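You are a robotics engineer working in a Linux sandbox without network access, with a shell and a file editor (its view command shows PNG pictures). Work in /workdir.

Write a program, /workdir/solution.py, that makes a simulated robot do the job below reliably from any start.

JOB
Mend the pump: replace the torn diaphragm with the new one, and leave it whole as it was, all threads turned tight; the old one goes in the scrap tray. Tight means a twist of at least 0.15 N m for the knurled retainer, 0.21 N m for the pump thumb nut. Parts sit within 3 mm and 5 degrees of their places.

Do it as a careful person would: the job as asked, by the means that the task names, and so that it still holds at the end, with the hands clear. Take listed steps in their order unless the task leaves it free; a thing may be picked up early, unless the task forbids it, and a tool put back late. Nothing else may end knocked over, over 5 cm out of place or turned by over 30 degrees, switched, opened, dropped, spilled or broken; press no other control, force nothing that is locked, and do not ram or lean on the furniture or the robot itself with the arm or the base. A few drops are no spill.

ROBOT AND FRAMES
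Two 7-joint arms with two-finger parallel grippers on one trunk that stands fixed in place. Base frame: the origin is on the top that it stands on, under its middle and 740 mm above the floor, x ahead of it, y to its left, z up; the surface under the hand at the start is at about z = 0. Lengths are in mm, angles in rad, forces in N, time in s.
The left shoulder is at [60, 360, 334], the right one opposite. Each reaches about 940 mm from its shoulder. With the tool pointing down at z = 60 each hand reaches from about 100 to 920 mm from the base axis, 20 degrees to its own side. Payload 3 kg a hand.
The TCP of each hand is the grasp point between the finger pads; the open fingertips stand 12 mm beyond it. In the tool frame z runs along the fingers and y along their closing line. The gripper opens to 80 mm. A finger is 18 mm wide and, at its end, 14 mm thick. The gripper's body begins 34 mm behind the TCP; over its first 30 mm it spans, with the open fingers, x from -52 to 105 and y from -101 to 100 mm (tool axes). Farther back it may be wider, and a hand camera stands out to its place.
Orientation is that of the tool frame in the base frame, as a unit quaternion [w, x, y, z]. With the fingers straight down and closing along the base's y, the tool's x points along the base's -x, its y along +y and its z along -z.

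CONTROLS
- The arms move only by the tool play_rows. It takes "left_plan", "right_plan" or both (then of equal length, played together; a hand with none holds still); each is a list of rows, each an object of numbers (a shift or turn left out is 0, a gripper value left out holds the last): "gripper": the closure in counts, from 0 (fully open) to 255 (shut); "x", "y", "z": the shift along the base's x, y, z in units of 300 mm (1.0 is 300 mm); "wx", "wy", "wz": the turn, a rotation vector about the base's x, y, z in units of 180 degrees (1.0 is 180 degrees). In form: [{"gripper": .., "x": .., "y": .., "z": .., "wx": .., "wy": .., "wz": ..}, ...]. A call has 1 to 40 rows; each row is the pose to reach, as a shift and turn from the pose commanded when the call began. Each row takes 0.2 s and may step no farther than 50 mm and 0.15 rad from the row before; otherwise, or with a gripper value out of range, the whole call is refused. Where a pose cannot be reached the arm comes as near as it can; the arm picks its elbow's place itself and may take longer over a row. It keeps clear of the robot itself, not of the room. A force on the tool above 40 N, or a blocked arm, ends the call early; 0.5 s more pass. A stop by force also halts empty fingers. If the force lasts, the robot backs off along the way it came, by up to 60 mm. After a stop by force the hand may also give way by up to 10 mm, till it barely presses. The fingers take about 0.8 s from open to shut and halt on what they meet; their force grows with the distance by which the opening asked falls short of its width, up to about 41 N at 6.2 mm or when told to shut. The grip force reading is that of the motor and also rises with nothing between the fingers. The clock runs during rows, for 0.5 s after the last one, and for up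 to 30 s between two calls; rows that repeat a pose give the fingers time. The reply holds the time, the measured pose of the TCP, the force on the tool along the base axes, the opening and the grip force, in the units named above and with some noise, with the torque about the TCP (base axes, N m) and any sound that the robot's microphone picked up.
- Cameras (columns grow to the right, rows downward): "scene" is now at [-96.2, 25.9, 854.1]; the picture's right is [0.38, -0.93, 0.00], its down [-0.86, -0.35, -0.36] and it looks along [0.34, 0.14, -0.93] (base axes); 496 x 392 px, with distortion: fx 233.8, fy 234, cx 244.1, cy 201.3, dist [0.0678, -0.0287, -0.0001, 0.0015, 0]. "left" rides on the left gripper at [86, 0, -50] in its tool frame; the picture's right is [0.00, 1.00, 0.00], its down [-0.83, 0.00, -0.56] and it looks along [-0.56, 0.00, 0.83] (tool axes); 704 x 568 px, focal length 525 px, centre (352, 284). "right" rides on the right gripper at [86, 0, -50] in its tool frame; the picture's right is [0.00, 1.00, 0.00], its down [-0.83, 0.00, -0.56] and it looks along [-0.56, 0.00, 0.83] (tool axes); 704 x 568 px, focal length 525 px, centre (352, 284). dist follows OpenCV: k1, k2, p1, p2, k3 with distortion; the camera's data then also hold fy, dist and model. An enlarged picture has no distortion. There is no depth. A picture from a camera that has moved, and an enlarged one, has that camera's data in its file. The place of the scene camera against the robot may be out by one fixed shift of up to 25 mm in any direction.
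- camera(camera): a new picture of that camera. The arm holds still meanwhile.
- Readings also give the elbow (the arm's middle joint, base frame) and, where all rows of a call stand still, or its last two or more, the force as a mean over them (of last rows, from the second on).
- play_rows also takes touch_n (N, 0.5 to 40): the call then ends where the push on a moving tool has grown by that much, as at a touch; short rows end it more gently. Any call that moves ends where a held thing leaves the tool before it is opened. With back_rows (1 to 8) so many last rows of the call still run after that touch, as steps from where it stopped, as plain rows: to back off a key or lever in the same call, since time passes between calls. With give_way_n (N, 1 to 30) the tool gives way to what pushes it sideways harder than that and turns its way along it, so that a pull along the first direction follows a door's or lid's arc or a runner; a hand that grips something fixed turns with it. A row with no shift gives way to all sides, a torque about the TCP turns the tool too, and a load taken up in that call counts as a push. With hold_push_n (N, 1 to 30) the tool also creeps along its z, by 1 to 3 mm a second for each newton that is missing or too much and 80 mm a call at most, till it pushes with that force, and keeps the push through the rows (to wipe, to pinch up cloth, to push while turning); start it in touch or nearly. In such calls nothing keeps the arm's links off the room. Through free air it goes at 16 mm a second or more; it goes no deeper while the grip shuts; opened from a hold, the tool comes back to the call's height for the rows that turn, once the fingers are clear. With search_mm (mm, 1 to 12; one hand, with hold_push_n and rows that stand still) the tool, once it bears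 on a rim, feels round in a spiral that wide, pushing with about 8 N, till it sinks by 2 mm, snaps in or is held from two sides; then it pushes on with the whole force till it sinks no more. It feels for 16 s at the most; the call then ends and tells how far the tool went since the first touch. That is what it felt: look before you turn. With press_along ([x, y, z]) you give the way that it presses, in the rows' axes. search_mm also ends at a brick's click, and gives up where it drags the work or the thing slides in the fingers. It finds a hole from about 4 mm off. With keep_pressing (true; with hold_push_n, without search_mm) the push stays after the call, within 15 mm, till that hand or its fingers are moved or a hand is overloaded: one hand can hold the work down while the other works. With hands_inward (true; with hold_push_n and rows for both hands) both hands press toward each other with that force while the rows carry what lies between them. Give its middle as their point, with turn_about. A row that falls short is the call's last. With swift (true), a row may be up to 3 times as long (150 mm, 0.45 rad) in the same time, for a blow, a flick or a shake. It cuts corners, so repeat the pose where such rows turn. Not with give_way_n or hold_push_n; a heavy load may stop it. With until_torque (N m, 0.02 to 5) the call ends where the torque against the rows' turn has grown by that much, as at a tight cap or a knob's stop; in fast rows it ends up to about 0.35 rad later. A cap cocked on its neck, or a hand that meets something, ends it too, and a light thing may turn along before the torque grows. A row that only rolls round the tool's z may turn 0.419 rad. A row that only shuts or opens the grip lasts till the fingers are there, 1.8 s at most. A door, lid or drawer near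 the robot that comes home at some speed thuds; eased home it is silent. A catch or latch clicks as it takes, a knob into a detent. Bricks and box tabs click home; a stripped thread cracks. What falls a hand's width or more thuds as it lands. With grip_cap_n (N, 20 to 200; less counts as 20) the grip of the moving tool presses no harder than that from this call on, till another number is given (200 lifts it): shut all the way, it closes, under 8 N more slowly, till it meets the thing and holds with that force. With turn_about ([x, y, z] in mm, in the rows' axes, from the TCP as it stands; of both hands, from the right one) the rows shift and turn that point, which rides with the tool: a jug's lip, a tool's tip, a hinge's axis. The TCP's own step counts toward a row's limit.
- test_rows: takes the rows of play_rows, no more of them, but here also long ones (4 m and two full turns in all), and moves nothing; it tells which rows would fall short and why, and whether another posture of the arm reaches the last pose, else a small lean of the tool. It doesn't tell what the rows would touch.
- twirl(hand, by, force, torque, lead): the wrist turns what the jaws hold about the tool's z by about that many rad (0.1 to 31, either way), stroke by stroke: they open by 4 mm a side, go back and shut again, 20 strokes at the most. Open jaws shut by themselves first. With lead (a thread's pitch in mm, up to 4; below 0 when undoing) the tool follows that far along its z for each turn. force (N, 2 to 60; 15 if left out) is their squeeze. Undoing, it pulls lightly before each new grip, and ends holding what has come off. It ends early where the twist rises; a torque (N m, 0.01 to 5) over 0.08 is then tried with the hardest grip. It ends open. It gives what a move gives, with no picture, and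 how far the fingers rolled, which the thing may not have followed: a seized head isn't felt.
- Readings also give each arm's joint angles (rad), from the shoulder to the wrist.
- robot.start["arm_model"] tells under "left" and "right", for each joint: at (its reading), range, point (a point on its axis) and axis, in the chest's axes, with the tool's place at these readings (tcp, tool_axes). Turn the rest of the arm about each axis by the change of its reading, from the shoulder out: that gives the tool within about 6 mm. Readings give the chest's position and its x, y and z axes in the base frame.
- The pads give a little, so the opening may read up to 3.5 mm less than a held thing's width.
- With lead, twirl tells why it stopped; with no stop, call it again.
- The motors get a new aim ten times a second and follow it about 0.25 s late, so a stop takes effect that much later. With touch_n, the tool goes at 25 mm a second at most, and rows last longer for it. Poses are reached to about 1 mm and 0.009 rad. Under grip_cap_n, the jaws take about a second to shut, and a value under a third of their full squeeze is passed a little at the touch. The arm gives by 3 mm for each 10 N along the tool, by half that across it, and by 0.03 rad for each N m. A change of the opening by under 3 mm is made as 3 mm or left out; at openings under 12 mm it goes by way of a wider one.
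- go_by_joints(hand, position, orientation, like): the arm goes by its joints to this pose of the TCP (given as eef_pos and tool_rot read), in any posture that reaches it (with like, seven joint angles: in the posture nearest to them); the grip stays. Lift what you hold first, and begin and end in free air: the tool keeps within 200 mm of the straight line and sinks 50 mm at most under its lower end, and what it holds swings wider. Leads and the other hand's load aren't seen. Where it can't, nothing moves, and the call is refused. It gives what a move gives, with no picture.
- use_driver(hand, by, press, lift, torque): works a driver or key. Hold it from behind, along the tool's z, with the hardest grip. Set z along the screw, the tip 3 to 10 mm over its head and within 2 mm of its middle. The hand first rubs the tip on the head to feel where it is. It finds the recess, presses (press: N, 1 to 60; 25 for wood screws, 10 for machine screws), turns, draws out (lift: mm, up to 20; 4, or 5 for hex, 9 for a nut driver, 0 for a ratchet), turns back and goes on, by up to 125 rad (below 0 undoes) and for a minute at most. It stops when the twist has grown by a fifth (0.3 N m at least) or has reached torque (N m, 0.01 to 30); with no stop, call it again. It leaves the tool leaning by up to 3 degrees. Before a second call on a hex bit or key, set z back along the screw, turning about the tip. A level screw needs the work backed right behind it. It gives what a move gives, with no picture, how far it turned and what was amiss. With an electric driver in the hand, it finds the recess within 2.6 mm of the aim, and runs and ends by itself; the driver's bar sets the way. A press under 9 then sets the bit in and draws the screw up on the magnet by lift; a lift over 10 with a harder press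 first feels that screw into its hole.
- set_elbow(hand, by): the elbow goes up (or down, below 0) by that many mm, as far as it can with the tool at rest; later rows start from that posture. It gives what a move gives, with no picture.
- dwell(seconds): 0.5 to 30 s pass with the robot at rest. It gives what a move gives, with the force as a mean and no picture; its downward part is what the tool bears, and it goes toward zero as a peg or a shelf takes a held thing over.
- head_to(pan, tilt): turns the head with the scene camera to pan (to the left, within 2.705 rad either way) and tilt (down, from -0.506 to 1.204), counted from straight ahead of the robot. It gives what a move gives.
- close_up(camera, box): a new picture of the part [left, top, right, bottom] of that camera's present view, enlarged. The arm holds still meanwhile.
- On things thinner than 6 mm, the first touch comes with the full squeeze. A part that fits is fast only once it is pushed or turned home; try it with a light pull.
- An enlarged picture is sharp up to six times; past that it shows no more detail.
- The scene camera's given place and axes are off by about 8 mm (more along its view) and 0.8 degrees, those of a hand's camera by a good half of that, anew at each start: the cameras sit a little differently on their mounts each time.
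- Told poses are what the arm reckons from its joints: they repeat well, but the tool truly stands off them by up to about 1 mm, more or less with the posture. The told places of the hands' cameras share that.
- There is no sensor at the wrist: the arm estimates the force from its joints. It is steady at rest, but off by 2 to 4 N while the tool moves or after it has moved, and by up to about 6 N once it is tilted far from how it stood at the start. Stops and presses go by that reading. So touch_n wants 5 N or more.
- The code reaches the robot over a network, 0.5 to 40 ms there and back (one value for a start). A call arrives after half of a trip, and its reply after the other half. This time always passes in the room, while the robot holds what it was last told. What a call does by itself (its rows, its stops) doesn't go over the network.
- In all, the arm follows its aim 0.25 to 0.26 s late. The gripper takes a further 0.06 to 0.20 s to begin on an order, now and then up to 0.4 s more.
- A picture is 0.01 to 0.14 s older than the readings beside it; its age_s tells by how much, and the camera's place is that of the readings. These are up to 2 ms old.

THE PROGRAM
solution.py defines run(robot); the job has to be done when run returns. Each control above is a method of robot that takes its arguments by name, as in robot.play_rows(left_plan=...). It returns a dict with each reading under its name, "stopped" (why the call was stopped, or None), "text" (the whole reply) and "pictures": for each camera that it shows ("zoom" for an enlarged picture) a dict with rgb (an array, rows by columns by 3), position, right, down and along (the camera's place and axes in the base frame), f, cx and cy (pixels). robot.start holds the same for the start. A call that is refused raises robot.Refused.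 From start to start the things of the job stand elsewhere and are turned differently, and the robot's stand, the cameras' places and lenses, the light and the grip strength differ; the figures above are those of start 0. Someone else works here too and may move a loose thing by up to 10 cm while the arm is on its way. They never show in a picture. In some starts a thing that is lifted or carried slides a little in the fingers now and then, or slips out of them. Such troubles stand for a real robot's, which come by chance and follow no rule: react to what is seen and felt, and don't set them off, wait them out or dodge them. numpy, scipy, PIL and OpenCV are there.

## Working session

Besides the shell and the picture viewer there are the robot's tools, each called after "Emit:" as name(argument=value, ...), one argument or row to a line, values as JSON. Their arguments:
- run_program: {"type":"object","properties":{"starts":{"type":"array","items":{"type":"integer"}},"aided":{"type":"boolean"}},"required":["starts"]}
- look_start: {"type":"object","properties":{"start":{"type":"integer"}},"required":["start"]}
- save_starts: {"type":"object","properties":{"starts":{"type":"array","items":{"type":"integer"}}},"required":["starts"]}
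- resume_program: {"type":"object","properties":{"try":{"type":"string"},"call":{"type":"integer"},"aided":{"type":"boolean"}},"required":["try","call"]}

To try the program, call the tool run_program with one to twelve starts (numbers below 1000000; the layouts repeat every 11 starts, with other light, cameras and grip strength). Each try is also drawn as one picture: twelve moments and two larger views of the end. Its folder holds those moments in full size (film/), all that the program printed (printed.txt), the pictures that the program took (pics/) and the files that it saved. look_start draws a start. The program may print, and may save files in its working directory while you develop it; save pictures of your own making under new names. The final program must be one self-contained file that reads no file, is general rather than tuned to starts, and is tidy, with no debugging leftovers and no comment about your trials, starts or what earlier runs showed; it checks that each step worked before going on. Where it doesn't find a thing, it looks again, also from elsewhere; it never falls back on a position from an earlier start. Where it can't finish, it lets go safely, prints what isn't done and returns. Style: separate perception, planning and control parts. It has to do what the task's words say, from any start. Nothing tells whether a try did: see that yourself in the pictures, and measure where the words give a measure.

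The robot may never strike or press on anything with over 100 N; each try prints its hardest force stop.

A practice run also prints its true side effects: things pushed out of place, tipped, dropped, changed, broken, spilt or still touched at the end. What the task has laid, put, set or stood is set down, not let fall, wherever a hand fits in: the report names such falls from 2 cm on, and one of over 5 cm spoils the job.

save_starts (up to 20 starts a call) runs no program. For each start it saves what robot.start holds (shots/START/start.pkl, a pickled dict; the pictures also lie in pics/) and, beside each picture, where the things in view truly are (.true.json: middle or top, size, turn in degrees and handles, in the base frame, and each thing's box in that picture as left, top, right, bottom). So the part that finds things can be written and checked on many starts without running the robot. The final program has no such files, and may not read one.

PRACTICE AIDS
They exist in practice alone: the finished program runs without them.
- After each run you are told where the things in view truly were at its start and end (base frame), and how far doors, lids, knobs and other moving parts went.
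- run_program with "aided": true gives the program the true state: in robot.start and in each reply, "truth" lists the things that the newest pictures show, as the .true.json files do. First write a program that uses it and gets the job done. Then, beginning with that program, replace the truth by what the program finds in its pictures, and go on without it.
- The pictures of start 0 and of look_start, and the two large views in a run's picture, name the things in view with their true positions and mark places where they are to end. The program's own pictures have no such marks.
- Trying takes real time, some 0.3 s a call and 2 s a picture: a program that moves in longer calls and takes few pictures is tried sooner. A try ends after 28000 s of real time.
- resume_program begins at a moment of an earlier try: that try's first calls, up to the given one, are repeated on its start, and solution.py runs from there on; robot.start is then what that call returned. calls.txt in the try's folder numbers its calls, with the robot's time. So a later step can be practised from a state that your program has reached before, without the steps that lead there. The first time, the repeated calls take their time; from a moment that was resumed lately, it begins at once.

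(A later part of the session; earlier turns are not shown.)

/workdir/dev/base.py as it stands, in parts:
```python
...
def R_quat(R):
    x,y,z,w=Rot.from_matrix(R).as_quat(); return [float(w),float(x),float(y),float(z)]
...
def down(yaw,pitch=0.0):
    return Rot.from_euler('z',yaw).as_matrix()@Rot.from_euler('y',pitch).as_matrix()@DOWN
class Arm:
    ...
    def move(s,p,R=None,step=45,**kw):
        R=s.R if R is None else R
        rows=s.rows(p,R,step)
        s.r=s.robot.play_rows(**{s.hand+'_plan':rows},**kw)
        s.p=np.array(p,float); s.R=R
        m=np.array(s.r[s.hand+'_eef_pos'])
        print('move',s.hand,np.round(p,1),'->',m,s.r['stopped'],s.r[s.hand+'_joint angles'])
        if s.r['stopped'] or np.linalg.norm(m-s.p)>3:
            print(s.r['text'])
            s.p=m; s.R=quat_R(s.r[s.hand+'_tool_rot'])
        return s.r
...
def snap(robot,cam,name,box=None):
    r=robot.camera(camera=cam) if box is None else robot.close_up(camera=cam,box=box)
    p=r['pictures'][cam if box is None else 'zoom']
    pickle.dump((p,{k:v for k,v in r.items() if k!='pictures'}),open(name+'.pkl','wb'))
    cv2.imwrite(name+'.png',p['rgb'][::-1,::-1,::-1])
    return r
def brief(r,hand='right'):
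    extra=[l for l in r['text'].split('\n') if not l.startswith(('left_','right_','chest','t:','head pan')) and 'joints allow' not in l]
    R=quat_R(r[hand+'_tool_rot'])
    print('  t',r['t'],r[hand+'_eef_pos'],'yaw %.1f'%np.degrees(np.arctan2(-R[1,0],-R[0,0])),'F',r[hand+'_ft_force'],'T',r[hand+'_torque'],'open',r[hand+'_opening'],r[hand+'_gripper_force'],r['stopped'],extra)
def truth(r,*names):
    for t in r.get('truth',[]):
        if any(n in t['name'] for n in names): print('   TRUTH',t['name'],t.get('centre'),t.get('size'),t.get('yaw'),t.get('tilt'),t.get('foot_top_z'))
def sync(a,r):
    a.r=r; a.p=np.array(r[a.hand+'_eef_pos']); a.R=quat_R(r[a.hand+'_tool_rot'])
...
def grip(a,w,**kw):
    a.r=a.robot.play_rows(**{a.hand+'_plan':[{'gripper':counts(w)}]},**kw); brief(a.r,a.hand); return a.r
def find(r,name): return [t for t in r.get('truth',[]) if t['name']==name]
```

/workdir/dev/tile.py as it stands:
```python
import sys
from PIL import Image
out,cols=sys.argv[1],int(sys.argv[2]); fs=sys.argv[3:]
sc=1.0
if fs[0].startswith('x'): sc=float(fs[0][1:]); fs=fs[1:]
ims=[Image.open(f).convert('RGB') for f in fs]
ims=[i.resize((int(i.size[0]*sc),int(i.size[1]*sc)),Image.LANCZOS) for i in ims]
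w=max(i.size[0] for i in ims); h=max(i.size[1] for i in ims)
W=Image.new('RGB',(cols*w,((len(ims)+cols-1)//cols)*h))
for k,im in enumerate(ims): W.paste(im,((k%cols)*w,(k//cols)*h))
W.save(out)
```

Emit:
run_program(
  starts=[9,10,1,4],
  aided=true,
)

```text
start 9: the program ran to its end; ended at 17 s after 13 calls; force stops 1, the hardest at 40 N; side effects: none; picture: runs/008_start9/film.png
truly, at the start (base frame, mm): pump body middle [187.0, 120.0, 71.0], turned -120.0 degrees; new diaphragm middle [221.0, 490.0, 22.0], turned -97.0 degrees; chamber plate middle [210.0, 159.0, 90.0], turned -120.0 degrees; valve plate middle [210.0, 159.0, 102.0], turned -120.0 degrees; head gasket middle [210.0, 159.0, 109.0], turned -120.0 degrees; pump head middle [201.0, 164.0, 121.0], turned -120.0 degrees; pump thumb nut middle [232.0, 197.0, 139.0], turned -120.0 degrees; pump thumb nut middle [188.0, 120.0, 139.0], turned -120.0 degrees; pump scrap top [151.0, -109.0, 4.0], turned -106.0 degrees; pump leaflet middle [498.0, 192.0, 133.0], turned -87.0 degrees; blue hose plug middle [426.0, 692.0, 15.0], turned -179.0 degrees; blue hose plug middle [388.0, 692.0, 15.0], turned -177.0 degrees; green hose plug middle [460.0, 692.0, 15.0], turned -179.0 degrees; green hose plug middle [498.0, 692.0, 15.0], turned 0.0 degrees
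truly, at the end (base frame, mm): pump body middle [187.0, 120.0, 71.0], turned -120.0 degrees; new diaphragm middle [221.0, 490.0, 22.0], turned -97.0 degrees; chamber plate middle [210.0, 159.0, 90.0], turned -120.0 degrees; valve plate middle [210.0, 159.0, 102.0], turned -120.0 degrees; head gasket middle [210.0, 159.0, 109.0], turned -120.0 degrees; pump head middle [201.0, 164.0, 121.0], turned -120.0 degrees; pump scrap top [151.0, -109.0, 4.0], turned -106.0 degrees; scrap tray middle [151.0, -109.0, 18.0], turned -106.0 degrees; pump leaflet middle [498.0, 192.0, 133.0], turned -87.0 degrees
.7  45. ] -> [154.3  64.4 102.8] stopped in row 5 (right hand): the force on the tool passed its limit at 40 N (the readings are from after the stop); the commanded pose is now the measured one [-0.67, -0.309, 2.122, 2.583, 0.609, 0.468, -0.124]
t: 10.8
left_eef_pos: [-129.8, 689.0, 419.6]
left_tool_rot: [-0.001, 0.866, -0.501, 0.002]
left_ft_force: [-1.0, -1.4, -1.7]
left_torque: [0.27, -0.25, -0.01]
left_opening: 79.9
left_gripper_force: 0.0
left_joint angles: [-1.381, -0.691, -0.56, 2.381, -0.349, 1.384, 0.33]
left_elbow: [-10.9, 224.1, 622.0]
right_eef_pos: [154.3, 64.4, 102.8]
right_tool_rot: [0.0, -0.498, 0.867, 0.0]
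right_ft_force: [1.0, -0.5, 1.2]
right_torque: [0.05, 0.11, 0.05]
right_opening: 79.9
right_gripper_force: 0.1
right_joint angles: [-0.67, -0.309, 2.122, 2.583, 0.609, 0.468, -0.124]
right_elbow: [-4.1, -219.9, 621.9]
right joints allow a turn about the tool's z of: [1.047, -3.84]
chest position: [0.1, 0.1, 334.1]
chest axes: [[1.0, 0.0, 0.0], [0.0, 1.0, 0.0], [0.0, 0.0, 1.0]]
stops so far: 1, the hardest at 40 N
stopped in row 5 (right hand): the force on the tool passed its limit at 40 N (the readings are from after the stop); the commanded pose is now the measured one
  t 10.8 [154.3, 64.4, 102.8] yaw 59.7 F [1.0, -0.5, 1.2] T [0.05, 0.11, 0.05] open 79.9 0.1 stopped in row 5 (right hand): the force on the tool passed its limit at 40 N (the readings are from after the stop); the commanded pose is now the measured one ['stops so far: 1, the hardest at 40 N', 'stopped in row 5 (right hand): the force on the tool passed its limit at 40 N (the readings are from after the stop); the commanded pose is now the measured one']
  t 12.1 [154.3, 64.5, 102.8] yaw 59.7 F [1.2, -0.1, 0.5] T [0.0, 0.15, 0.05] open 0.0 30.1 None ['stops so far: 1, the hardest at 40 N']
move right [184.3  64.4 102.8] -> [184.2  64.3 102.9] None [-0.75, -0.332, 2.136, 2.557, 0.63, 0.485, -0.204]
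  t 14.7 [184.2, 64.3, 102.9] yaw 59.8 F [0.5, -0.8, -0.7] T [-0.09, 0.21, 0.09] open 0.0 30.5 None ['stops so far: 1, the hardest at 40 N']
   TRUTH pump body [187.0, 120.0, 71.0] [220.0, 110.0, 142.0] -120.0 0 [0.0, 142.0]
move right [184.3  64.4 122.8] -> [184.2  64.2 122.4] None [-0.641, -0.272, 2.005, 2.571, 0.52, 0.513, -0.129]
  t 16.7 [184.2, 64.2, 122.4] yaw 59.8 F [1.5, -2.1, -0.2] T [0.3, 0.19, -0.22] open 0.0 30.2 None ['stops so far: 1, the hardest at 40 N']
   TRUTH pump body [187.0, 120.0, 71.0] [220.0, 110.0, 142.0] -120.0 0 [0.0, 142.0]
time 34.362441062927246

start 10: the program ran to its end; ended at 19 s after 13 calls; force stops 1, the hardest at 55 N; side effects: none; picture: runs/008_start10/film.png
truly, at the start (base frame, mm): pump body middle [207.0, 282.0, 71.0], turned -95.0 degrees; new diaphragm middle [159.0, 479.0, 22.0], turned -108.0 degrees; chamber plate middle [211.0, 327.0, 90.0], turned -95.0 degrees; valve plate middle [211.0, 327.0, 102.0], turned -95.0 degrees; head gasket middle [211.0, 327.0, 109.0], turned -95.0 degrees; pump head middle [201.0, 328.0, 121.0], turned -95.0 degrees; pump thumb nut middle [215.0, 371.0, 139.0], turned -95.0 degrees; pump thumb nut middle [207.0, 283.0, 139.0], turned -95.0 degrees; pump scrap top [153.0, -134.0, 4.0], turned -98.0 degrees; pump leaflet middle [457.0, 220.0, 133.0], turned -93.0 degrees; yellow hose plug middle [244.0, 692.0, 15.0], turned -179.0 degrees; yellow hose middle [262.0, 783.0, 11.0]; yellow hose plug middle [282.0, 692.0, 15.0], turned -178.0 degrees; red hose plug middle [316.0, 692.0, 15.0], turned 0.0 degrees; red hose middle [335.0, 784.0, 11.0]; red hose plug middle [354.0, 692.0, 15.0], turned -180.0 degrees
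truly, at the end (base frame, mm): pump body middle [207.0, 282.0, 71.0], turned -95.0 degrees; new diaphragm middle [159.0, 479.0, 22.0], turned -108.0 degrees; chamber plate middle [211.0, 327.0, 90.0], turned -95.0 degrees; valve plate middle [211.0, 327.0, 102.0], turned -95.0 degrees; head gasket middle [211.0, 327.0, 109.0], turned -95.0 degrees; pump head middle [201.0, 328.0, 121.0], turned -95.0 degrees; pump thumb nut middle [215.0, 371.0, 139.0], turned -95.0 degrees; pump thumb nut middle [207.0, 283.0, 139.0], turned -95.0 degrees; pump scrap top [153.0, -134.0, 4.0], turned -98.0 degrees; pump leaflet middle [457.0, 220.0, 133.0], turned -93.0 degrees; spares board middle [138.0, 528.0, 14.0], turned -108.0 degrees; scrap tray middle [153.0, -134.0, 18.0], turned -98.0 degrees
 [201.9 220.8  99. ] stopped in row 5 (right hand): the force on the tool passed its limit at 55 N (the readings are from after the stop); the commanded pose is now the measured one [0.585, 0.644, 0.745, 2.051, -0.726, 0.639, 0.452]
t: 13.1
left_eef_pos: [-128.8, 688.6, 420.1]
left_tool_rot: [0.0, 0.866, -0.5, -0.002]
left_ft_force: [0.5, -1.1, -0.1]
left_torque: [0.31, 0.09, -0.15]
left_opening: 80.1
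left_gripper_force: 0.0
left_joint angles: [-1.784, -0.595, -0.248, 2.398, -0.145, 1.323, 0.138]
left_elbow: [63.9, 247.9, 641.0]
right_eef_pos: [201.9, 220.8, 99.0]
right_tool_rot: [0.028, -0.627, 0.778, 0.024]
right_ft_force: [0.0, 1.3, 0.7]
right_torque: [-0.15, 0.15, -0.15]
right_opening: 80.1
right_gripper_force: 0.0
right_joint angles: [0.585, 0.644, 0.745, 2.051, -0.726, 0.639, 0.452]
right_elbow: [228.1, -182.2, 550.2]
right joints allow a turn about the tool's z of: [0.175, -2.094]
chest position: [0.0, 0.2, 333.9]
chest axes: [[1.0, 0.0001, 0.0], [-0.0001, 1.0, 0.0001], [0.0, -0.0001, 1.0]]
stops so far: 1, the hardest at 55 N
stopped in row 5 (right hand): the force on the tool passed its limit at 55 N (the readings are from after the stop); the commanded pose is now the measured one
  t 13.1 [201.9, 220.8, 99.0] yaw 77.7 F [0.0, 1.3, 0.7] T [-0.15, 0.15, -0.15] open 80.1 0.0 stopped in row 5 (right hand): the force on the tool passed its limit at 55 N (the readings are from after the stop); the commanded pose is now the measured one ['stops so far: 1, the hardest at 55 N', 'stopped in row 5 (right hand): the force on the tool passed its limit at 55 N (the readings are from after the stop); the commanded pose is now the measured one']
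  t 14.4 [202.0, 221.4, 99.7] yaw 77.7 F [0.0, -0.2, 0.1] T [-0.14, 0.0, -0.02] open 0.0 31.5 None ['stops so far: 1, the hardest at 55 N']
move right [231.9 220.8  99. ] -> [232.1 221.3  99.1] None [0.557, 0.663, 0.737, 2.011, -0.709, 0.67, 0.386]
  t 16.9 [232.1, 221.3, 99.1] yaw 77.7 F [-0.8, 0.5, 0.3] T [-0.05, -0.09, 0.04] open 0.0 30.8 None ['stops so far: 1, the hardest at 55 N']
   TRUTH pump body [207.0, 282.0, 71.0] [220.0, 110.0, 142.0] -95.0 0 [0.0, 142.0]
move right [231.9 220.8 119. ] -> [232.3 221.  119.5] None [0.531, 0.623, 0.77, 2.019, -0.67, 0.696, 0.363]
  t 18.8 [232.3, 221.0, 119.5] yaw 77.7 F [0.9, 0.9, -1.5] T [-0.17, 0.13, -0.01] open 0.0 31.2 None ['stops so far: 1, the hardest at 55 N']
   TRUTH pump body [207.0, 282.0, 71.0] [220.0, 110.0, 142.0] -95.0 0 [0.0, 142.0]
time 44.45697641372681

start 1: the program ran to its end; ended at 18 s after 13 calls; force stops 1, the hardest at 40 N; side effects: pump body is still touched; pump nut1 does not stay where it was left; picture: runs/008_start1/film.png
truly, at the start (base frame, mm): pump body middle [144.0, 142.0, 71.0], turned -76.0 degrees; new diaphragm middle [160.0, 484.0, 22.0], turned -108.0 degrees; chamber plate middle [133.0, 185.0, 90.0], turned -76.0 degrees; head gasket middle [133.0, 185.0, 109.0], turned -76.0 degrees; pump head middle [123.0, 183.0, 121.0], turned -76.0 degrees; pump thumb nut middle [123.0, 228.0, 139.0], turned -76.0 degrees; pump thumb nut middle [144.0, 143.0, 139.0], turned -76.0 degrees; pump scrap top [182.0, -117.0, 4.0], turned -102.0 degrees; pump leaflet middle [478.0, 218.0, 133.0], turned -80.0 degrees
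truly, at the end (base frame, mm): pump body middle [152.0, 144.0, 78.0], turned -72.0 degrees; chamber plate middle [138.0, 188.0, 94.0], turned -72.0 degrees; head gasket middle [138.0, 189.0, 113.0], turned -72.0 degrees; pump head middle [128.0, 187.0, 125.0], turned -72.0 degrees; pump thumb nut middle [124.0, 233.0, 140.0], turned -72.0 degrees; pump thumb nut middle [150.0, 150.0, 147.0], turned -72.0 degrees; scrap tray middle [182.0, -117.0, 18.0], turned -102.0 degrees; pump leaflet middle [478.0, 218.0, 133.0], turned -80.0 degrees
per_force: 0.1
left_joint angles: [-1.255, -0.747, -0.644, 2.374, -0.426, 1.419, 0.405]
left_elbow: [-39.0, 216.9, 611.1]
right_eef_pos: [174.7, 77.9, 44.6]
right_tool_rot: [0.003, 0.803, -0.596, -0.001]
right_ft_force: [-1.6, -1.6, 1.4]
right_torque: [0.13, 0.52, 0.12]
right_opening: 54.1
right_gripper_force: 36.0
right_joint angles: [1.045, 0.367, 0.216, 2.52, -0.265, 0.278, -0.361]
right_elbow: [139.1, -188.1, 599.9]
right joints allow a turn about the tool's z of: [3.316, -3.84]
chest position: [-0.2, 0.0, 333.7]
chest axes: [[1.0, 0.0, 0.0], [0.0, 1.0, 0.0], [0.0, 0.0, 1.0]]
stops so far: 1, the hardest at 40 N
stopped in row 9 (right hand): the force on the tool passed its limit at 40 N (the readings are from after the stop); the commanded pose is now the measured one
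  t 15.9 [174.7, 77.9, 44.6] yaw 106.8 F [-1.6, -1.6, 1.4] T [0.13, 0.52, 0.12] open 54.1 36.0 stopped in row 9 (right hand): the force on the tool passed its limit at 40 N (the readings are from after the stop); the commanded pose is now the measured one ['stops so far: 1, the hardest at 40 N', 'stopped in row 9 (right hand): the force on the tool passed its limit at 40 N (the readings are from after the stop); the commanded pose is now the measured one']
   TRUTH pump body [154.0, 141.0, 71.0] [220.0, 110.0, 142.0] -72.0 0 [0.0, 142.0]
move right [174.7  77.9  64.6] -> [172.9  78.2  58. ] None [1.033, 0.325, 0.241, 2.531, -0.251, 0.309, -0.374]
t: 17.9
left_eef_pos: [-129.8, 688.7, 419.9]
left_tool_rot: [0.0, 0.866, -0.5, 0.0]
left_ft_force: [-0.8, -0.1, 0.5]
left_torque: [0.22, -0.14, 0.12]
left_opening: 80.0
left_gripper_force: 0.0
left_joint angles: [-1.255, -0.747, -0.644, 2.374, -0.426, 1.419, 0.405]
left_elbow: [-39.0, 216.9, 611.1]
right_eef_pos: [172.9, 78.2, 58.0]
right_tool_rot: [0.002, 0.806, -0.592, 0.001]
right_ft_force: [-5.0, 6.8, -18.9]
right_torque: [0.27, -0.48, 0.33]
right_opening: 53.8
right_gripper_force: 36.1
right_joint angles: [1.033, 0.325, 0.241, 2.531, -0.251, 0.309, -0.374]
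right_elbow: [134.0, -197.9, 607.9]
right joints allow a turn about the tool's z of: [3.316, -3.84]
chest position: [-0.2, 0.0, 333.7]
chest axes: [[1.0, 0.0, -0.0001], [0.0, 1.0, 0.0], [0.0001, 0.0, 1.0]]
stops so far: 1, the hardest at 40 N
  t 17.9 [172.9, 78.2, 58.0] yaw 107.4 F [-5.0, 6.8, -18.9] T [0.27, -0.48, 0.33] open 53.8 36.1 None ['stops so far: 1, the hardest at 40 N']
   TRUTH pump body [152.0, 144.0, 78.0] [220.0, 110.0, 142.0] -72.0 4 [0.0, 157.0]
time 50.17102599143982

start 4: the program ran to its end; ended at 16 s after 13 calls; force stops 0; side effects: none; picture: runs/008_start4/film.png
truly, at the start (base frame, mm): pump body middle [112.0, 191.0, 71.0], turned -150.0 degrees; new diaphragm middle [182.0, 499.0, 22.0], turned -94.0 degrees; chamber plate middle [151.0, 214.0, 90.0], turned -150.0 degrees; valve plate middle [151.0, 214.0, 102.0], turned -150.0 degrees; head gasket middle [151.0, 214.0, 109.0], turned -150.0 degrees; pump head middle [146.0, 223.0, 121.0], turned -150.0 degrees; pump thumb nut middle [189.0, 236.0, 139.0], turned -150.0 degrees; pump thumb nut middle [113.0, 192.0, 139.0], turned -150.0 degrees; pump scrap top [184.0, -112.0, 4.0], turned -73.0 degrees; pump leaflet middle [488.0, 170.0, 133.0], turned -90.0 degrees; blue hose plug middle [388.0, 692.0, 15.0], turned -177.0 degrees; blue hose plug middle [426.0, 692.0, 15.0], turned -179.0 degrees; green hose plug middle [460.0, 692.0, 15.0], turned -179.0 degrees; green hose plug middle [498.0, 692.0, 15.0], turned 0.0 degrees; sensor hose board middle [362.0, 766.0, 4.0], turned -90.0 degrees; blue hose middle [407.0, 784.0, 11.0]
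truly, at the end (base frame, mm): pump body middle [112.0, 191.0, 71.0], turned -150.0 degrees; new diaphragm middle [182.0, 499.0, 22.0], turned -94.0 degrees; chamber plate middle [151.0, 214.0, 90.0], turned -150.0 degrees; valve plate middle [151.0, 214.0, 102.0], turned -150.0 degrees; head gasket middle [151.0, 214.0, 109.0], turned -150.0 degrees; pump head middle [146.0, 223.0, 121.0], turned -150.0 degrees; pump thumb nut middle [189.0, 236.0, 139.0], turned -150.0 degrees; pump thumb nut middle [113.0, 192.0, 139.0], turned -150.0 degrees; pump scrap top [184.0, -112.0, 4.0], turned -73.0 degrees; pump leaflet middle [488.0, 170.0, 133.0], turned -90.0 degrees; scrap tray middle [184.0, -112.0, 18.0], turned -73.0 degrees
01]
right_ft_force: [0.0, -0.5, 0.1]
right_torque: [0.24, -0.17, 0.01]
right_opening: 80.0
right_gripper_force: 0.1
right_joint angles: [0.937, -0.171, 0.435, 2.194, 0.077, 1.105, 0.927]
right_elbow: [43.9, -323.0, 658.0]
right hand out of reach, approached as far as the arm can: row 1 (row 1: the arm would meet the other arm; short by 45.0 mm and 0.0 rad)
right joints allow a turn about the tool's z of: [1.047, 0.0]
chest position: [-0.2, -0.2, 334.0]
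chest axes: [[1.0, 0.0, 0.0], [0.0, 1.0, 0.0], [0.0, 0.0, 1.0]]
move right [ 55.7 159.   45. ] -> [149.9 132.4 352.1] None [0.937, -0.171, 0.435, 2.194, 0.077, 1.105, 0.927]
t: 9.7
left_eef_pos: [-129.7, 688.6, 420.1]
left_tool_rot: [-0.001, 0.866, -0.5, 0.001]
left_ft_force: [-1.0, -0.7, 0.8]
left_torque: [-0.05, 0.0, 0.11]
left_opening: 80.0
left_gripper_force: 0.1
left_joint angles: [-1.428, -0.675, -0.527, 2.382, -0.323, 1.375, 0.307]
left_elbow: [-0.9, 226.1, 625.0]
right_eef_pos: [149.9, 132.4, 352.1]
right_tool_rot: [0.001, -0.201, 0.98, -0.001]
right_ft_force: [-0.1, -0.4, 0.0]
right_torque: [0.24, -0.16, 0.03]
right_opening: 80.0
right_gripper_force: 0.1
right_joint angles: [0.937, -0.171, 0.435, 2.194, 0.077, 1.105, 0.927]
right_elbow: [43.9, -323.0, 658.0]
right hand out of reach, approached as far as the arm can: row 1 (row 1: the arm would meet the other arm; short by 19.0 mm and 0.0 rad)
right joints allow a turn about the tool's z of: [1.047, 0.0]
chest position: [-0.2, -0.2, 334.0]
chest axes: [[1.0, 0.0, 0.0], [0.0, 1.0, 0.0], [0.0, 0.0, 1.0]]
  t 9.7 [149.9, 132.4, 352.1] yaw 23.2 F [-0.1, -0.4, 0.0] T [0.24, -0.16, 0.03] open 80.0 0.1 None ['right hand out of reach, approached as far as the arm can: row 1 (row 1: the arm would meet the other arm; short by 19.0 mm and 0.0 rad)']
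  t 11.0 [149.9, 132.4, 352.1] yaw 23.2 F [0.0, -0.5, 0.2] T [0.24, -0.15, 0.02] open 0.0 31.8 None []
move right [179.9 132.4 352.1] -> [179.1 132.7 351.8] None [0.909, -0.148, 0.408, 2.175, 0.063, 1.105, 0.881]
  t 13.5 [179.1, 132.7, 351.8] yaw 23.2 F [-1.8, 0.5, 0.3] T [-0.26, -0.14, -0.08] open 0.0 31.9 None []
   TRUTH pump body [112.0, 191.0, 71.0] [220.0, 110.0, 142.0] -150.0 0 [0.0, 142.0]
move right [179.9 132.4 372.1] -> [179.1 132.5 372.2] None [0.908, -0.166, 0.407, 2.138, 0.068, 1.155, 0.876]
  t 15.5 [179.1, 132.5, 372.2] yaw 23.2 F [-0.4, -1.1, 0.6] T [0.19, -0.07, -0.26] open 0.0 32.3 None []
   TRUTH pump body [112.0, 191.0, 71.0] [220.0, 110.0, 142.0] -150.0 0 [0.0, 142.0]
time 21.479692220687866
```

```bash
cd /workdir; ls -lt --time-style=full-iso runs | head -6
```

```text
total 36
drwxr-xr-x 4 agent agent 4096 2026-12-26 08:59:13.309246621 +0000 008_start1
drwxr-xr-x 4 agent agent 4096 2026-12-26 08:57:47.941243982 +0000 008_start10
drwxr-xr-x 4 agent agent 4096 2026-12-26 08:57:37.605243662 +0000 008_start9
drwxr-xr-x 4 agent agent 4096 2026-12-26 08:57:24.865243268 +0000 008_start4
drwxr-xr-x 4 agent agent 4096 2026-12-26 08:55:39.681240016 +0000 007_start8
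```

```bash
cd /workdir
cat > dev/kin.py <<'EOF'
class Kin:
    def __init__(s,start,hand):
        m=start['arm_model'][hand]; o=np.array(start['chest position'])
        s.at=np.array(m['at']); s.range=np.array(m['range']); s.pt=np.array(m['point'])+o
        s.ax=np.array(m['axis']); s.ax/=np.linalg.norm(s.ax,axis=1)[:,None]
        s.tcp=np.array(m['tcp'])+o; s.R=Rot.from_matrix(np.array(m['tool_axes']).T).as_matrix()
    def chain(s,q):
        R=np.eye(3); t=np.zeros(3); P=[];A=[]
        for p,a,d in zip(s.pt,s.ax,np.array(q)-s.at):
            P.append(R@p+t); A.append(R@a)
            Q=cv2.Rodrigues(a*d)[0]; t=t+R@(p-Q@p); R=R@Q
        return np.array(P),np.array(A),R@s.tcp+t,R@s.R
    def fk(s,q): return s.chain(q)[2:]
    def ik(s,p,R,q0,it=60):
        q=np.array(q0,float)
        for k in range(it):
            P,A,t,Rt=s.chain(q)
            e=np.r_[(p-t)/300,cv2.Rodrigues(R@Rt.T)[0].ravel()]
            if np.linalg.norm(e)<2e-4: return q
            J=np.vstack([np.cross(A,t-P).T/300,A.T])
            dq=J.T@np.linalg.solve(J@J.T+1e-3*np.eye(6),e)
            q=np.clip(q+dq*min(1,0.4/np.abs(dq).max()),s.range[:,0]+.03,s.range[:,1]-.03)
        return None
def goj(a,q):
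    p,R=a.kin.fk(q)
    r=a.robot.go_by_joints(hand=a.hand,position=p.tolist(),orientation=R_quat(R),like=list(map(float,q))); sync(a,r); return r
LOG=open('log.txt','w')
def print(*a): LOG.write(' '.join(map(str,a))+'\n'); LOG.flush()
EOF
cat dev/base.py dev/kin.py > solution.py; cat >> solution.py <<'EOF'
import time
def test(a,poses):
    rows=[]
    for p,R in poses:
        w=Rot.from_matrix(R@a.R.T).as_rotvec()
        rows.append(dict(zip(['x','y','z','wx','wy','wz'],map(float,[*((np.array(p)-a.p)/300),*(w/np.pi)]))))
    return a.robot.test_rows(**{a.hand+'_plan':rows})['text']
def run(robot):
    a=Arm(robot,'right'); b=Arm(robot,'left'); a.kin=Kin(robot.start,'right'); b.kin=Kin(robot.start,'left')
    print(a.kin.fk(robot.start['right_joint angles']))
    r=goj(b,[-2.4,0,0,1.9,0,1.24,-0.8]); print(r['text'])
    snap(robot,'left','back'); snap(robot,'scene','sc')
    a.move([280,100,330],down(1.2))
    for ang in (-12,-35,-58):
      for z in (104,146):
        u=np.array([np.cos(np.radians(ang)),np.sin(np.radians(ang)),0]); B=np.array([60,360,z])
        for name,dy in (('end',90),('box',180),('end60',120),('end45',135),('other end',270)):
            R=down(np.radians(ang+dy)); t0=time.time()
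            mid=down(np.radians((ang+dy+69)/2))
            print(ang,z,name,test(a,[([280,100,330],mid),(B+u*280+[0,0,100],R),(B+u*280,R),(B+u*200,R),(B+u*60,R)]),time.time()-t0)
    print(robot.dwell(seconds=0.5)['t'])
EOF
```

```text
(no output)
```

Emit:
run_program(
  starts=[8],
  aided=true,
)

```text
start 8: the program ran to its end; ended at 8 s after 35 calls; force stops 0; side effects: none; picture: runs/009_start8/film.png
truly, at the start (base frame, mm): pump body middle [235.0, 79.0, 71.0], turned -83.0 degrees; new diaphragm middle [208.0, 511.0, 22.0], turned -66.0 degrees; chamber plate middle [229.0, 124.0, 90.0], turned -83.0 degrees; valve plate middle [229.0, 124.0, 102.0], turned -83.0 degrees; head gasket middle [229.0, 124.0, 109.0], turned -83.0 degrees; pump head middle [219.0, 122.0, 121.0], turned -83.0 degrees; pump thumb nut middle [224.0, 167.0, 139.0], turned -83.0 degrees; pump thumb nut middle [235.0, 80.0, 139.0], turned -83.0 degrees; pump leaflet middle [498.0, 214.0, 133.0], turned -78.0 degrees
truly, at the end (base frame, mm): pump body middle [235.0, 79.0, 71.0], turned -83.0 degrees; new diaphragm middle [208.0, 511.0, 22.0], turned -66.0 degrees; chamber plate middle [229.0, 124.0, 90.0], turned -83.0 degrees; valve plate middle [229.0, 124.0, 102.0], turned -83.0 degrees; head gasket middle [229.0, 124.0, 109.0], turned -83.0 degrees; pump head middle [219.0, 122.0, 121.0], turned -83.0 degrees; pump thumb nut middle [224.0, 167.0, 139.0], turned -83.0 degrees; pump thumb nut middle [235.0, 80.0, 139.0], turned -83.0 degrees; pump leaflet middle [498.0, 214.0, 133.0], turned -78.0 degrees; yellow hose plug middle [244.0, 692.0, 15.0], turned -179.0 degrees; yellow hose middle [262.0, 783.0, 11.0]; scrap tray middle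 [127.0, -140.0, 18.0], turned -90.0 degrees; yellow hose plug middle [282.0, 692.0, 15.0], turned -178.0 degrees; spares board middle [160.0, 533.0, 14.0], turned -66.0 degrees
```

```bash
cd /workdir; d=$(ls -d runs/* | tail -1); echo $d; grep -v "^right_\|^chest" $d/log.txt | sed 's/right hand would fall short: //; s/the arm would meet//' | cut -c1-230; python3 dev/tile.py pics/t1.png 2 $d/back.png $d/film/11*
```

```text
runs/009_start8
(array([484.4951033 ,  -8.3648875 , 399.69365281]), array([[-9.99997198e-01, -2.30000156e-03,  5.60236277e-04],
       [-2.30072617e-03,  9.99996513e-01, -1.29620622e-03],
       [-5.57253047e-04, -1.29749154e-03, -9.99999003e-01]]))
t: 3.0
left_eef_pos: [33.0, 768.1, 359.7]
left_tool_rot: [-0.075, -0.508, 0.846, -0.142]
left_ft_force: [-0.4, 0.0, 1.8]
left_torque: [-0.14, 0.18, -0.05]
left_opening: 80.1
left_gripper_force: 0.1
left_joint angles: [-1.363, -0.244, -0.251, 2.215, -0.052, 1.489, -0.503]
left_elbow: [39.8, 364.9, 660.0]
the left wrist leant on something, up to 55 N
hardest press of base, trunk or arm so far: 41 N
stops so far: 1
stopped (left hand): the arm was blocked (hand on something outside); the commanded pose is now the measured one
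move right [280 100 330] -> [279.8 100.3 330.1] None [0.812, -0.115, 0.305, 2.204, 0.037, 1.044, -0.106]
-12 104 end row 4, 5 (row 4:  the robot's body; short by 8.0 mm and 0.0 rad; no clear posture reaches the last pose from here) 0.9738411903381348
-12 104 box row 5 (row 5:  the other arm; short by 137.0 mm and 0.0 rad; no clear posture reaches the last pose from here) 1.1930227279663086
-12 104 end60 row 5 (row 5:  the other arm; short by 139.0 mm and 0.0 rad; no clear posture reaches the last pose from here) 0.6833431720733643
-12 104 end45 row 5 (row 5:  the other arm; short by 139.0 mm and 0.0 rad; no clear posture reaches the last pose from here) 0.9131717681884766
-12 104 other end row 2, 3, 4, 5 (row 2:  the other arm; short by 29.0 mm and 0.559 rad; no clear posture reaches the last pose from here) 1.5175848007202148
-12 146 end row 4, 5 (row 4:  the other arm; short by 10.0 mm and 0.0 rad; no clear posture reaches the last pose from here) 0.954249382019043
-12 146 box row 5 (row 5:  the other arm; short by 140.0 mm and 0.0 rad; no clear posture reaches the last pose from here) 1.1131484508514404
-12 146 end60 row 4, 5 (row 4:  the other arm; short by 9.0 mm and 0.0 rad; no clear posture reaches the last pose from here) 0.9014437198638916
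-12 146 end45 row 4, 5 (row 4:  the other arm; short by 9.0 mm and 0.0 rad; no clear posture reaches the last pose from here) 0.7312917709350586
-12 146 other end row 2, 3, 4, 5 (row 2:  the robot's body; short by 20.0 mm and 0.419 rad; no clear posture reaches the last pose from here) 1.6194684505462646
-35 104 end row 4, 5 (row 4:  the robot's body; short by 5.0 mm and 0.0 rad; no clear posture reaches the last pose from here) 0.7847216129302979
-35 104 box row 5 (row 5:  the other arm; short by 125.0 mm and 0.0 rad; no clear posture reaches the last pose from here) 0.7975711822509766
-35 104 end60 row 5 (row 5:  the robot's body; short by 131.0 mm and 0.0 rad; no clear posture reaches the last pose from here) 0.6419756412506104
-35 104 end45 row 5 (row 5:  the other arm; short by 125.0 mm and 0.0 rad; no clear posture reaches the last pose from here) 0.7680544853210449
-35 104 other end row 4, 5 (row 4:  the robot's body; short by 5.0 mm and 0.0 rad; no clear posture reaches the last pose from here) 1.3977267742156982
-35 146 end row 5 (row 5:  the other arm; short by 128.0 mm and 0.0 rad; no clear posture reaches the last pose from here) 0.7953617572784424
-35 146 box row 5 (row 5:  the other arm; short by 128.0 mm and 0.0 rad; no clear posture reaches the last pose from here) 0.8757174015045166
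-35 146 end60 row 5 (row 5:  the other arm; short by 128.0 mm and 0.0 rad; no clear posture reaches the last pose from here) 0.6649017333984375
-35 146 end45 row 5 (row 5:  the other arm; short by 128.0 mm and 0.0 rad; no clear posture reaches the last pose from here) 0.6580984592437744
-35 146 other end row 5 (row 5:  the other arm; short by 130.0 mm and 0.0 rad; no clear posture reaches the last pose from here) 1.2749764919281006
-58 104 end row 4, 5 (row 4:  the robot's body; short by 5.0 mm and 0.0 rad; no clear posture reaches the last pose from here) 0.7194192409515381
-58 104 box row 5 (row 5:  the other arm; short by 101.0 mm and 0.0 rad; no clear posture reaches the last pose from here) 1.073688268661499
-58 104 end60 row 5 (row 5:  the robot's body; short by 131.0 mm and 0.0 rad; no clear posture reaches the last pose from here) 0.9848589897155762
-58 104 end45 row 5 (row 5:  the robot's body; short by 106.0 mm and 0.0 rad; no clear posture reaches the last pose from here) 1.0344839096069336
-58 104 other end row 4, 5 (row 4:  the robot's body; short by 5.0 mm and 0.0 rad; no clear posture reaches the last pose from here) 1.3373920917510986
-58 146 end row 5 (row 5:  the other arm; short by 109.0 mm and 0.0 rad; no clear posture reaches the last pose from here) 0.7955582141876221
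-58 146 box row 5 (row 5:  the other arm; short by 102.0 mm and 0.0 rad; no clear posture reaches the last pose from here) 0.9728636741638184
-58 146 end60 row 5 (row 5:  the other arm; short by 102.0 mm and 0.0 rad; no clear posture reaches the last pose from here) 0.9060821533203125
-58 146 end45 row 5 (row 5:  the other arm; short by 102.0 mm and 0.0 rad; no clear posture reaches the last pose from here) 0.9202866554260254
-58 146 other end row 5 (row 5:  the other arm; short by 109.0 mm and 0.0 rad; no clear posture reaches the last pose from here) 0.9250102043151855
7.7
```

View /workdir/pics/t1.png

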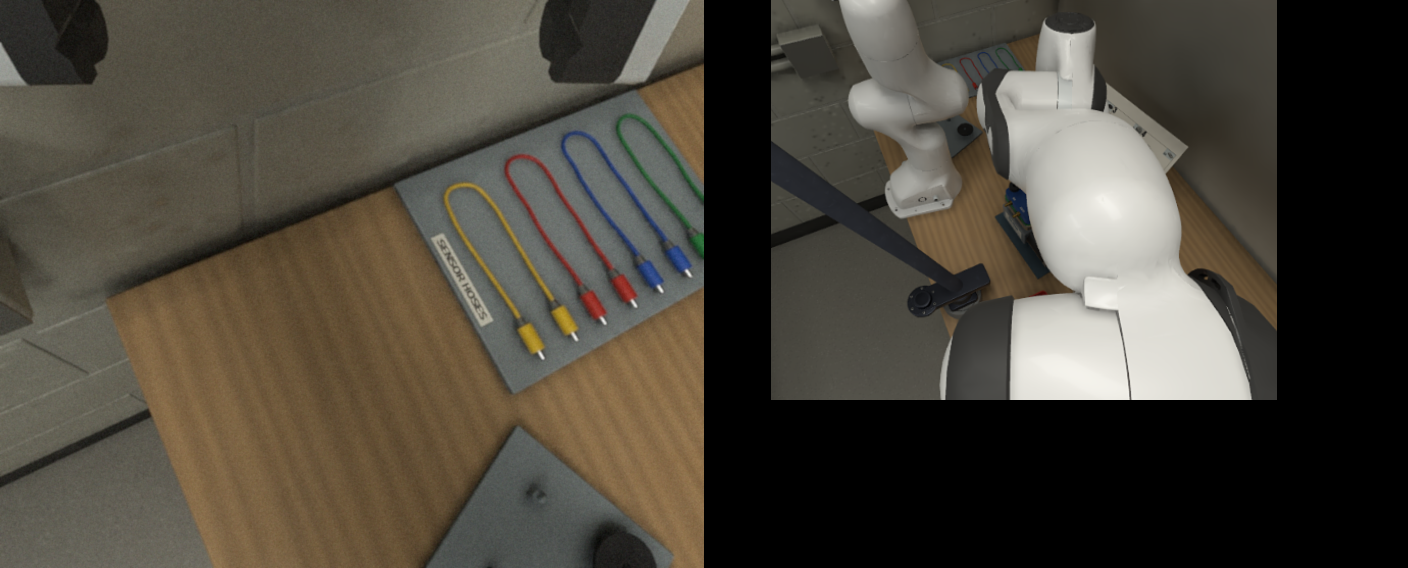

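```bash
cd /workdir
cat dev/base.py dev/kin.py > solution.py; cat >> solution.py <<'EOF'
def still(a):
    r=a.robot.dwell(seconds=0.5); brief(r,a.hand); print('   mean',r.get(a.hand+'_mean force'))
def run(robot):
    a=Arm(robot,'right'); b=Arm(robot,'left')
    b.move([330,600,400],down(0.6))
    t=find(robot.start,'chamber plate')[0]; c=np.array(t['centre'][:2]); th=np.radians(t['yaw'])
    u=np.array([np.cos(th),np.sin(th),0]); c=np.r_[c,0]; Z=np.array([0,0,1.])
    yaw=th+np.pi
    n=c+u*44
    a.move(n+Z*330,down(yaw)); a.move(n+Z*190); a.move(n+Z*144,step=15); still(a)
    grip(a,0); still(a)
    for k in range(6):
        a.move(a.p+Z*3,step=2); brief(a.r)
        if a.r['stopped']: break
    truth(snap(robot,'right','m2'),'body')
    a.move(n+Z*144,step=3); grip(a,80)
    m=c+u*125
    a.move(n+Z*200); a.move(m+Z*200); snap(robot,'right','m0'); a.move(m+Z*120);a.move(m+Z*38,step=15); still(a)
    grip(a,0); still(a); snap(robot,'right','m1')
    for k in range(5):
        a.move(a.p+Z*2.5,step=2); brief(a.r)
    truth(snap(robot,'right','m3'),'body')
    for k in range(4):
        a.move(a.p+u*10,step=3); brief(a.r)
    truth(snap(robot,'right','m4'),'body')
    for k in range(4):
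        a.move(a.p-u*10,step=3); brief(a.r)
    truth(snap(robot,'right','m5'),'body')
    piv=a.p-u*190
    for k in range(4):
        Q=Rot.from_euler('z',0.1).as_matrix()
        a.move(piv+Q@(a.p-piv),Q@a.R,step=4); brief(a.r)
    truth(snap(robot,'right','m6'),'body')
    a.move([*a.p[:2],38],step=3); grip(a,80); a.move(a.p+Z*150)
EOF
```

```text
(no output)
```

Emit:
run_program(
  starts=[8],
  aided=true,
)

```text
start 8: the program ran to its end; ended at 59 s after 49 calls; force stops 1, the hardest at 40 N; side effects: none; picture: runs/010_start8/film.png
truly, at the start (base frame, mm): pump body middle [235.0, 79.0, 71.0], turned -83.0 degrees; new diaphragm middle [208.0, 511.0, 22.0], turned -66.0 degrees; chamber plate middle [229.0, 124.0, 90.0], turned -83.0 degrees; valve plate middle [229.0, 124.0, 102.0], turned -83.0 degrees; head gasket middle [229.0, 124.0, 109.0], turned -83.0 degrees; pump head middle [219.0, 122.0, 121.0], turned -83.0 degrees; pump thumb nut middle [224.0, 167.0, 139.0], turned -83.0 degrees; pump thumb nut middle [235.0, 80.0, 139.0], turned -83.0 degrees; pump leaflet middle [498.0, 214.0, 133.0], turned -78.0 degrees
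truly, at the end (base frame, mm): pump body middle [234.0, 54.0, 71.0], turned -84.0 degrees; new diaphragm middle [208.0, 511.0, 22.0], turned -66.0 degrees; chamber plate middle [230.0, 99.0, 90.0], turned -84.0 degrees; valve plate middle [230.0, 99.0, 102.0], turned -84.0 degrees; head gasket middle [230.0, 99.0, 109.0], turned -84.0 degrees; pump head middle [220.0, 98.0, 121.0], turned -84.0 degrees; pump thumb nut middle [234.0, 55.0, 139.0], turned -84.0 degrees; pump leaflet middle [498.0, 214.0, 133.0], turned -78.0 degrees; red hose plug middle [316.0, 692.0, 15.0], turned 0.0 degrees; red hose plug middle [354.0, 692.0, 15.0], turned -180.0 degrees; yellow hose plug middle [282.0, 692.0, 15.0], turned -178.0 degrees; blue hose plug middle [388.0, 692.0, 15.0], turned -177.0 degrees; yellow hose plug middle [244.0, 692.0, 15.0], turned -179.0 degrees; blue hose plug middle [426.0, 692.0, 15.0], turned -179.0 degrees; green hose plug middle [460.0, 692.0, 15.0], turned -179.0 degrees; green hose plug middle [498.0, 692.0, 15.0], turned 0.0 degrees
```

```bash
cd /workdir; d=$(ls -d runs/* | tail -1); echo $d; grep -v "^right_\|^chest\|^left_\|^move" $d/log.txt | cut -c1-200
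```

```text
runs/010_start8
  t 8.8 [234.4, 80.2, 144.5] yaw 97.0 F [-1.8, 1.6, 1.5] T [-0.2, -0.13, 0.1] open 80.1 0.2 None []
   mean [-1.74, 1.56, 1.51]
  t 10.2 [234.3, 80.2, 144.5] yaw 97.0 F [-2.3, 1.3, 1.6] T [-0.21, -0.12, 0.1] open 28.1 38.6 None []
  t 11.2 [234.3, 80.2, 144.5] yaw 97.0 F [-2.4, 1.4, 1.5] T [-0.21, -0.12, 0.1] open 28.1 38.5 None []
   mean [-2.34, 1.41, 1.55]
  t 12.1 [234.3, 80.2, 144.5] yaw 96.9 F [-0.8, 4.1, -6.4] T [-0.17, -0.15, 0.11] open 28.1 39.5 None []
t: 13.1
right joints allow a turn about the tool's z of: [2.443, -3.142]
  t 13.1 [234.3, 80.2, 144.5] yaw 96.9 F [0.5, 7.2, -14.0] T [-0.14, -0.17, 0.11] open 28.1 39.1 None []
t: 14.0
right joints allow a turn about the tool's z of: [2.443, -3.142]
  t 14.0 [234.0, 79.2, 144.5] yaw 96.8 F [1.0, 7.0, -21.6] T [-0.18, -0.15, -0.05] open 28.1 39.0 None []
t: 15.0
right joints allow a turn about the tool's z of: [2.443, -3.142]
  t 15.0 [233.2, 77.4, 145.0] yaw 96.8 F [-1.2, 4.1, -29.8] T [-0.3, -0.19, -0.14] open 28.1 39.7 None []
t: 15.9
right joints allow a turn about the tool's z of: [2.443, -3.142]
  t 15.9 [233.7, 79.1, 159.3] yaw 96.9 F [-0.7, 0.1, -27.3] T [-0.22, -0.14, 0.1] open 28.3 38.9 None []
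  t 16.9 [233.9, 80.1, 161.8] yaw 97.0 F [-1.3, 0.8, -30.5] T [-0.2, -0.14, 0.07] open 28.1 39.1 None []
   TRUTH pump body [236.0, 69.0, 85.0] [220.0, 110.0, 142.0] -82.0 8 [-1.0, 171.0]
t: 18.9
right joints allow a turn about the tool's z of: [2.618, -3.84]
  t 20.9 [234.3, 77.3, 162.5] yaw 97.0 F [-2.3, 0.4, -1.1] T [-0.05, -0.22, 0.14] open 80.1 0.0 None []
t: 21.6
right joints allow a turn about the tool's z of: [2.443, -3.142]
t: 24.7
right joints allow a turn about the tool's z of: [2.618, -3.142]
stops so far: 1, the hardest at 40 N
stopped in row 3 (right hand): the force on the tool passed its limit at 40 N (the readings are from after the stop); the commanded pose is now the measured one
  t 25.7 [243.6, -0.2, 102.9] yaw 97.0 F [-0.7, 0.9, 0.6] T [-0.22, 0.06, 0.16] open 80.1 0.1 None ['stops so far: 1, the hardest at 40 N']
   mean [-0.74, 1.21, -0.09]
  t 27.3 [243.6, -0.2, 102.9] yaw 97.0 F [-0.7, 1.5, -0.5] T [-0.3, 0.05, 0.15] open 0.0 26.9 None ['stops so far: 1, the hardest at 40 N']
  t 28.3 [243.6, -0.2, 102.9] yaw 97.0 F [-0.7, 1.4, -0.5] T [-0.3, 0.04, 0.15] open 0.0 28.1 None ['stops so far: 1, the hardest at 40 N']
   mean [-0.74, 1.41, -0.5]
  t 29.3 [243.6, -0.3, 105.0] yaw 97.0 F [-1.0, 1.1, -1.2] T [-0.21, -0.11, 0.02] open 0.0 27.5 None ['stops so far: 1, the hardest at 40 N']
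  t 30.3 [243.6, -0.5, 107.3] yaw 97.0 F [-1.1, 1.2, -0.8] T [-0.2, -0.13, 0.06] open 0.0 27.6 None ['stops so far: 1, the hardest at 40 N']
  t 31.2 [243.8, -0.4, 109.9] yaw 97.0 F [-0.7, 1.3, -1.2] T [-0.23, -0.1, 0.02] open 0.0 27.1 None ['stops so far: 1, the hardest at 40 N']
  t 32.2 [243.8, -0.2, 112.7] yaw 97.0 F [-0.9, 1.6, -0.7] T [-0.3, -0.15, -0.14] open 0.0 27.0 None ['stops so far: 1, the hardest at 40 N']
  t 33.1 [243.6, -0.3, 114.9] yaw 97.1 F [-1.2, 2.3, -0.6] T [-0.32, -0.01, -0.11] open 0.0 26.7 None ['stops so far: 1, the hardest at 40 N']
   TRUTH pump body [238.0, 55.0, 71.0] [220.0, 110.0, 142.0] -82.0 0 [0.0, 142.0]
  t 34.5 [245.0, -10.1, 115.0] yaw 97.0 F [-1.0, 3.0, -0.7] T [-0.38, 0.13, 0.09] open 0.0 27.6 None ['stops so far: 1, the hardest at 40 N']
  t 35.9 [246.7, -19.8, 114.8] yaw 97.0 F [0.7, 2.1, -1.3] T [-0.4, 0.11, 0.01] open 0.0 27.5 None ['stops so far: 1, the hardest at 40 N']
  t 37.2 [248.1, -30.0, 115.4] yaw 97.0 F [0.8, 2.9, -1.3] T [-0.57, 0.12, 0.02] open 0.0 27.7 None ['stops so far: 1, the hardest at 40 N']
  t 38.6 [248.9, -39.5, 114.9] yaw 97.0 F [-0.6, 2.1, 0.2] T [-0.31, -0.01, 0.06] open 0.0 27.4 None ['stops so far: 1, the hardest at 40 N']
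   TRUTH pump body [238.0, 55.0, 71.0] [220.0, 110.0, 142.0] -82.0 0 [0.0, 142.0]
  t 40.0 [247.4, -29.6, 115.2] yaw 97.0 F [-1.1, 1.3, 0.0] T [-0.35, -0.13, 0.23] open 0.0 27.2 None ['stops so far: 1, the hardest at 40 N']
  t 41.3 [245.6, -20.0, 114.7] yaw 97.1 F [-1.1, -0.1, 1.2] T [-0.28, -0.15, 0.07] open 0.0 27.0 None ['stops so far: 1, the hardest at 40 N']
  t 42.7 [245.0, -10.4, 114.6] yaw 97.1 F [-0.3, -1.6, 0.7] T [0.04, -0.08, 0.08] open 0.0 27.9 None ['stops so far: 1, the hardest at 40 N']
  t 44.0 [243.5, -0.7, 115.0] yaw 97.1 F [-0.7, 0.0, -0.9] T [-0.14, -0.28, 0.02] open 0.0 27.4 None ['stops so far: 1, the hardest at 40 N']
   TRUTH pump body [238.0, 55.0, 71.0] [220.0, 110.0, 142.0] -82.0 0 [0.0, 142.0]
  t 45.6 [263.1, 3.5, 115.0] yaw 102.8 F [-0.9, 1.0, -1.9] T [-0.24, -0.09, 0.06] open 0.0 27.5 None ['stops so far: 1, the hardest at 40 N']
  t 47.3 [281.4, 8.1, 115.6] yaw 108.3 F [-1.5, 1.7, -0.4] T [-0.36, -0.2, 0.03] open 0.0 27.5 None ['stops so far: 1, the hardest at 40 N']
  t 48.9 [298.7, 14.9, 115.5] yaw 114.0 F [-1.8, 1.0, -1.7] T [-0.28, -0.14, 0.04] open 0.0 27.1 None ['stops so far: 1, the hardest at 40 N']
  t 50.4 [315.2, 23.8, 115.1] yaw 120.0 F [-0.3, 0.6, -1.9] T [-0.23, -0.1, 0.04] open 0.0 27.2 None ['stops so far: 1, the hardest at 40 N']
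   TRUTH pump body [238.0, 55.0, 71.0] [220.0, 110.0, 142.0] -82.0 0 [0.0, 142.0]
  t 57.6 [320.1, 25.7, 40.1] yaw 119.7 F [10.8, 5.5, 1.5] T [-0.3, 0.05, -0.01] open 77.7 0.0 None ['stops so far: 1, the hardest at 40 N']
```

```bash
cd /workdir; python3 - <<'EOF'
s=open('dev/base.py').read()
s=s.replace("""        if s.r['stopped'] or np.linalg.norm(m-s.p)>3:
            print(s.r['text'])""","""        if 'commanded pose is now' in s.r['text'] or 'out of reach' in s.r['text']:
            brief(s.r,s.hand)""")
s=s.replace("and 'joints allow' not in l]","and 'joints allow' not in l and 'so far' not in l and not l.startswith('stopped')]")
open('dev/base.py','w').write(s)
s=open('solution.py').read()
body=s[s.index('def still'):]
i=body.index("    a.move(n+Z*330"); j=body.index("    m=c+u*125")
body=body[:i]+"    a.move(n+Z*330,down(yaw))\n"+body[j:]
open('solution.py','w').write(open('dev/base.py').read()+open('dev/kin.py').read()+body)
EOF
```

```text
(no output)
```

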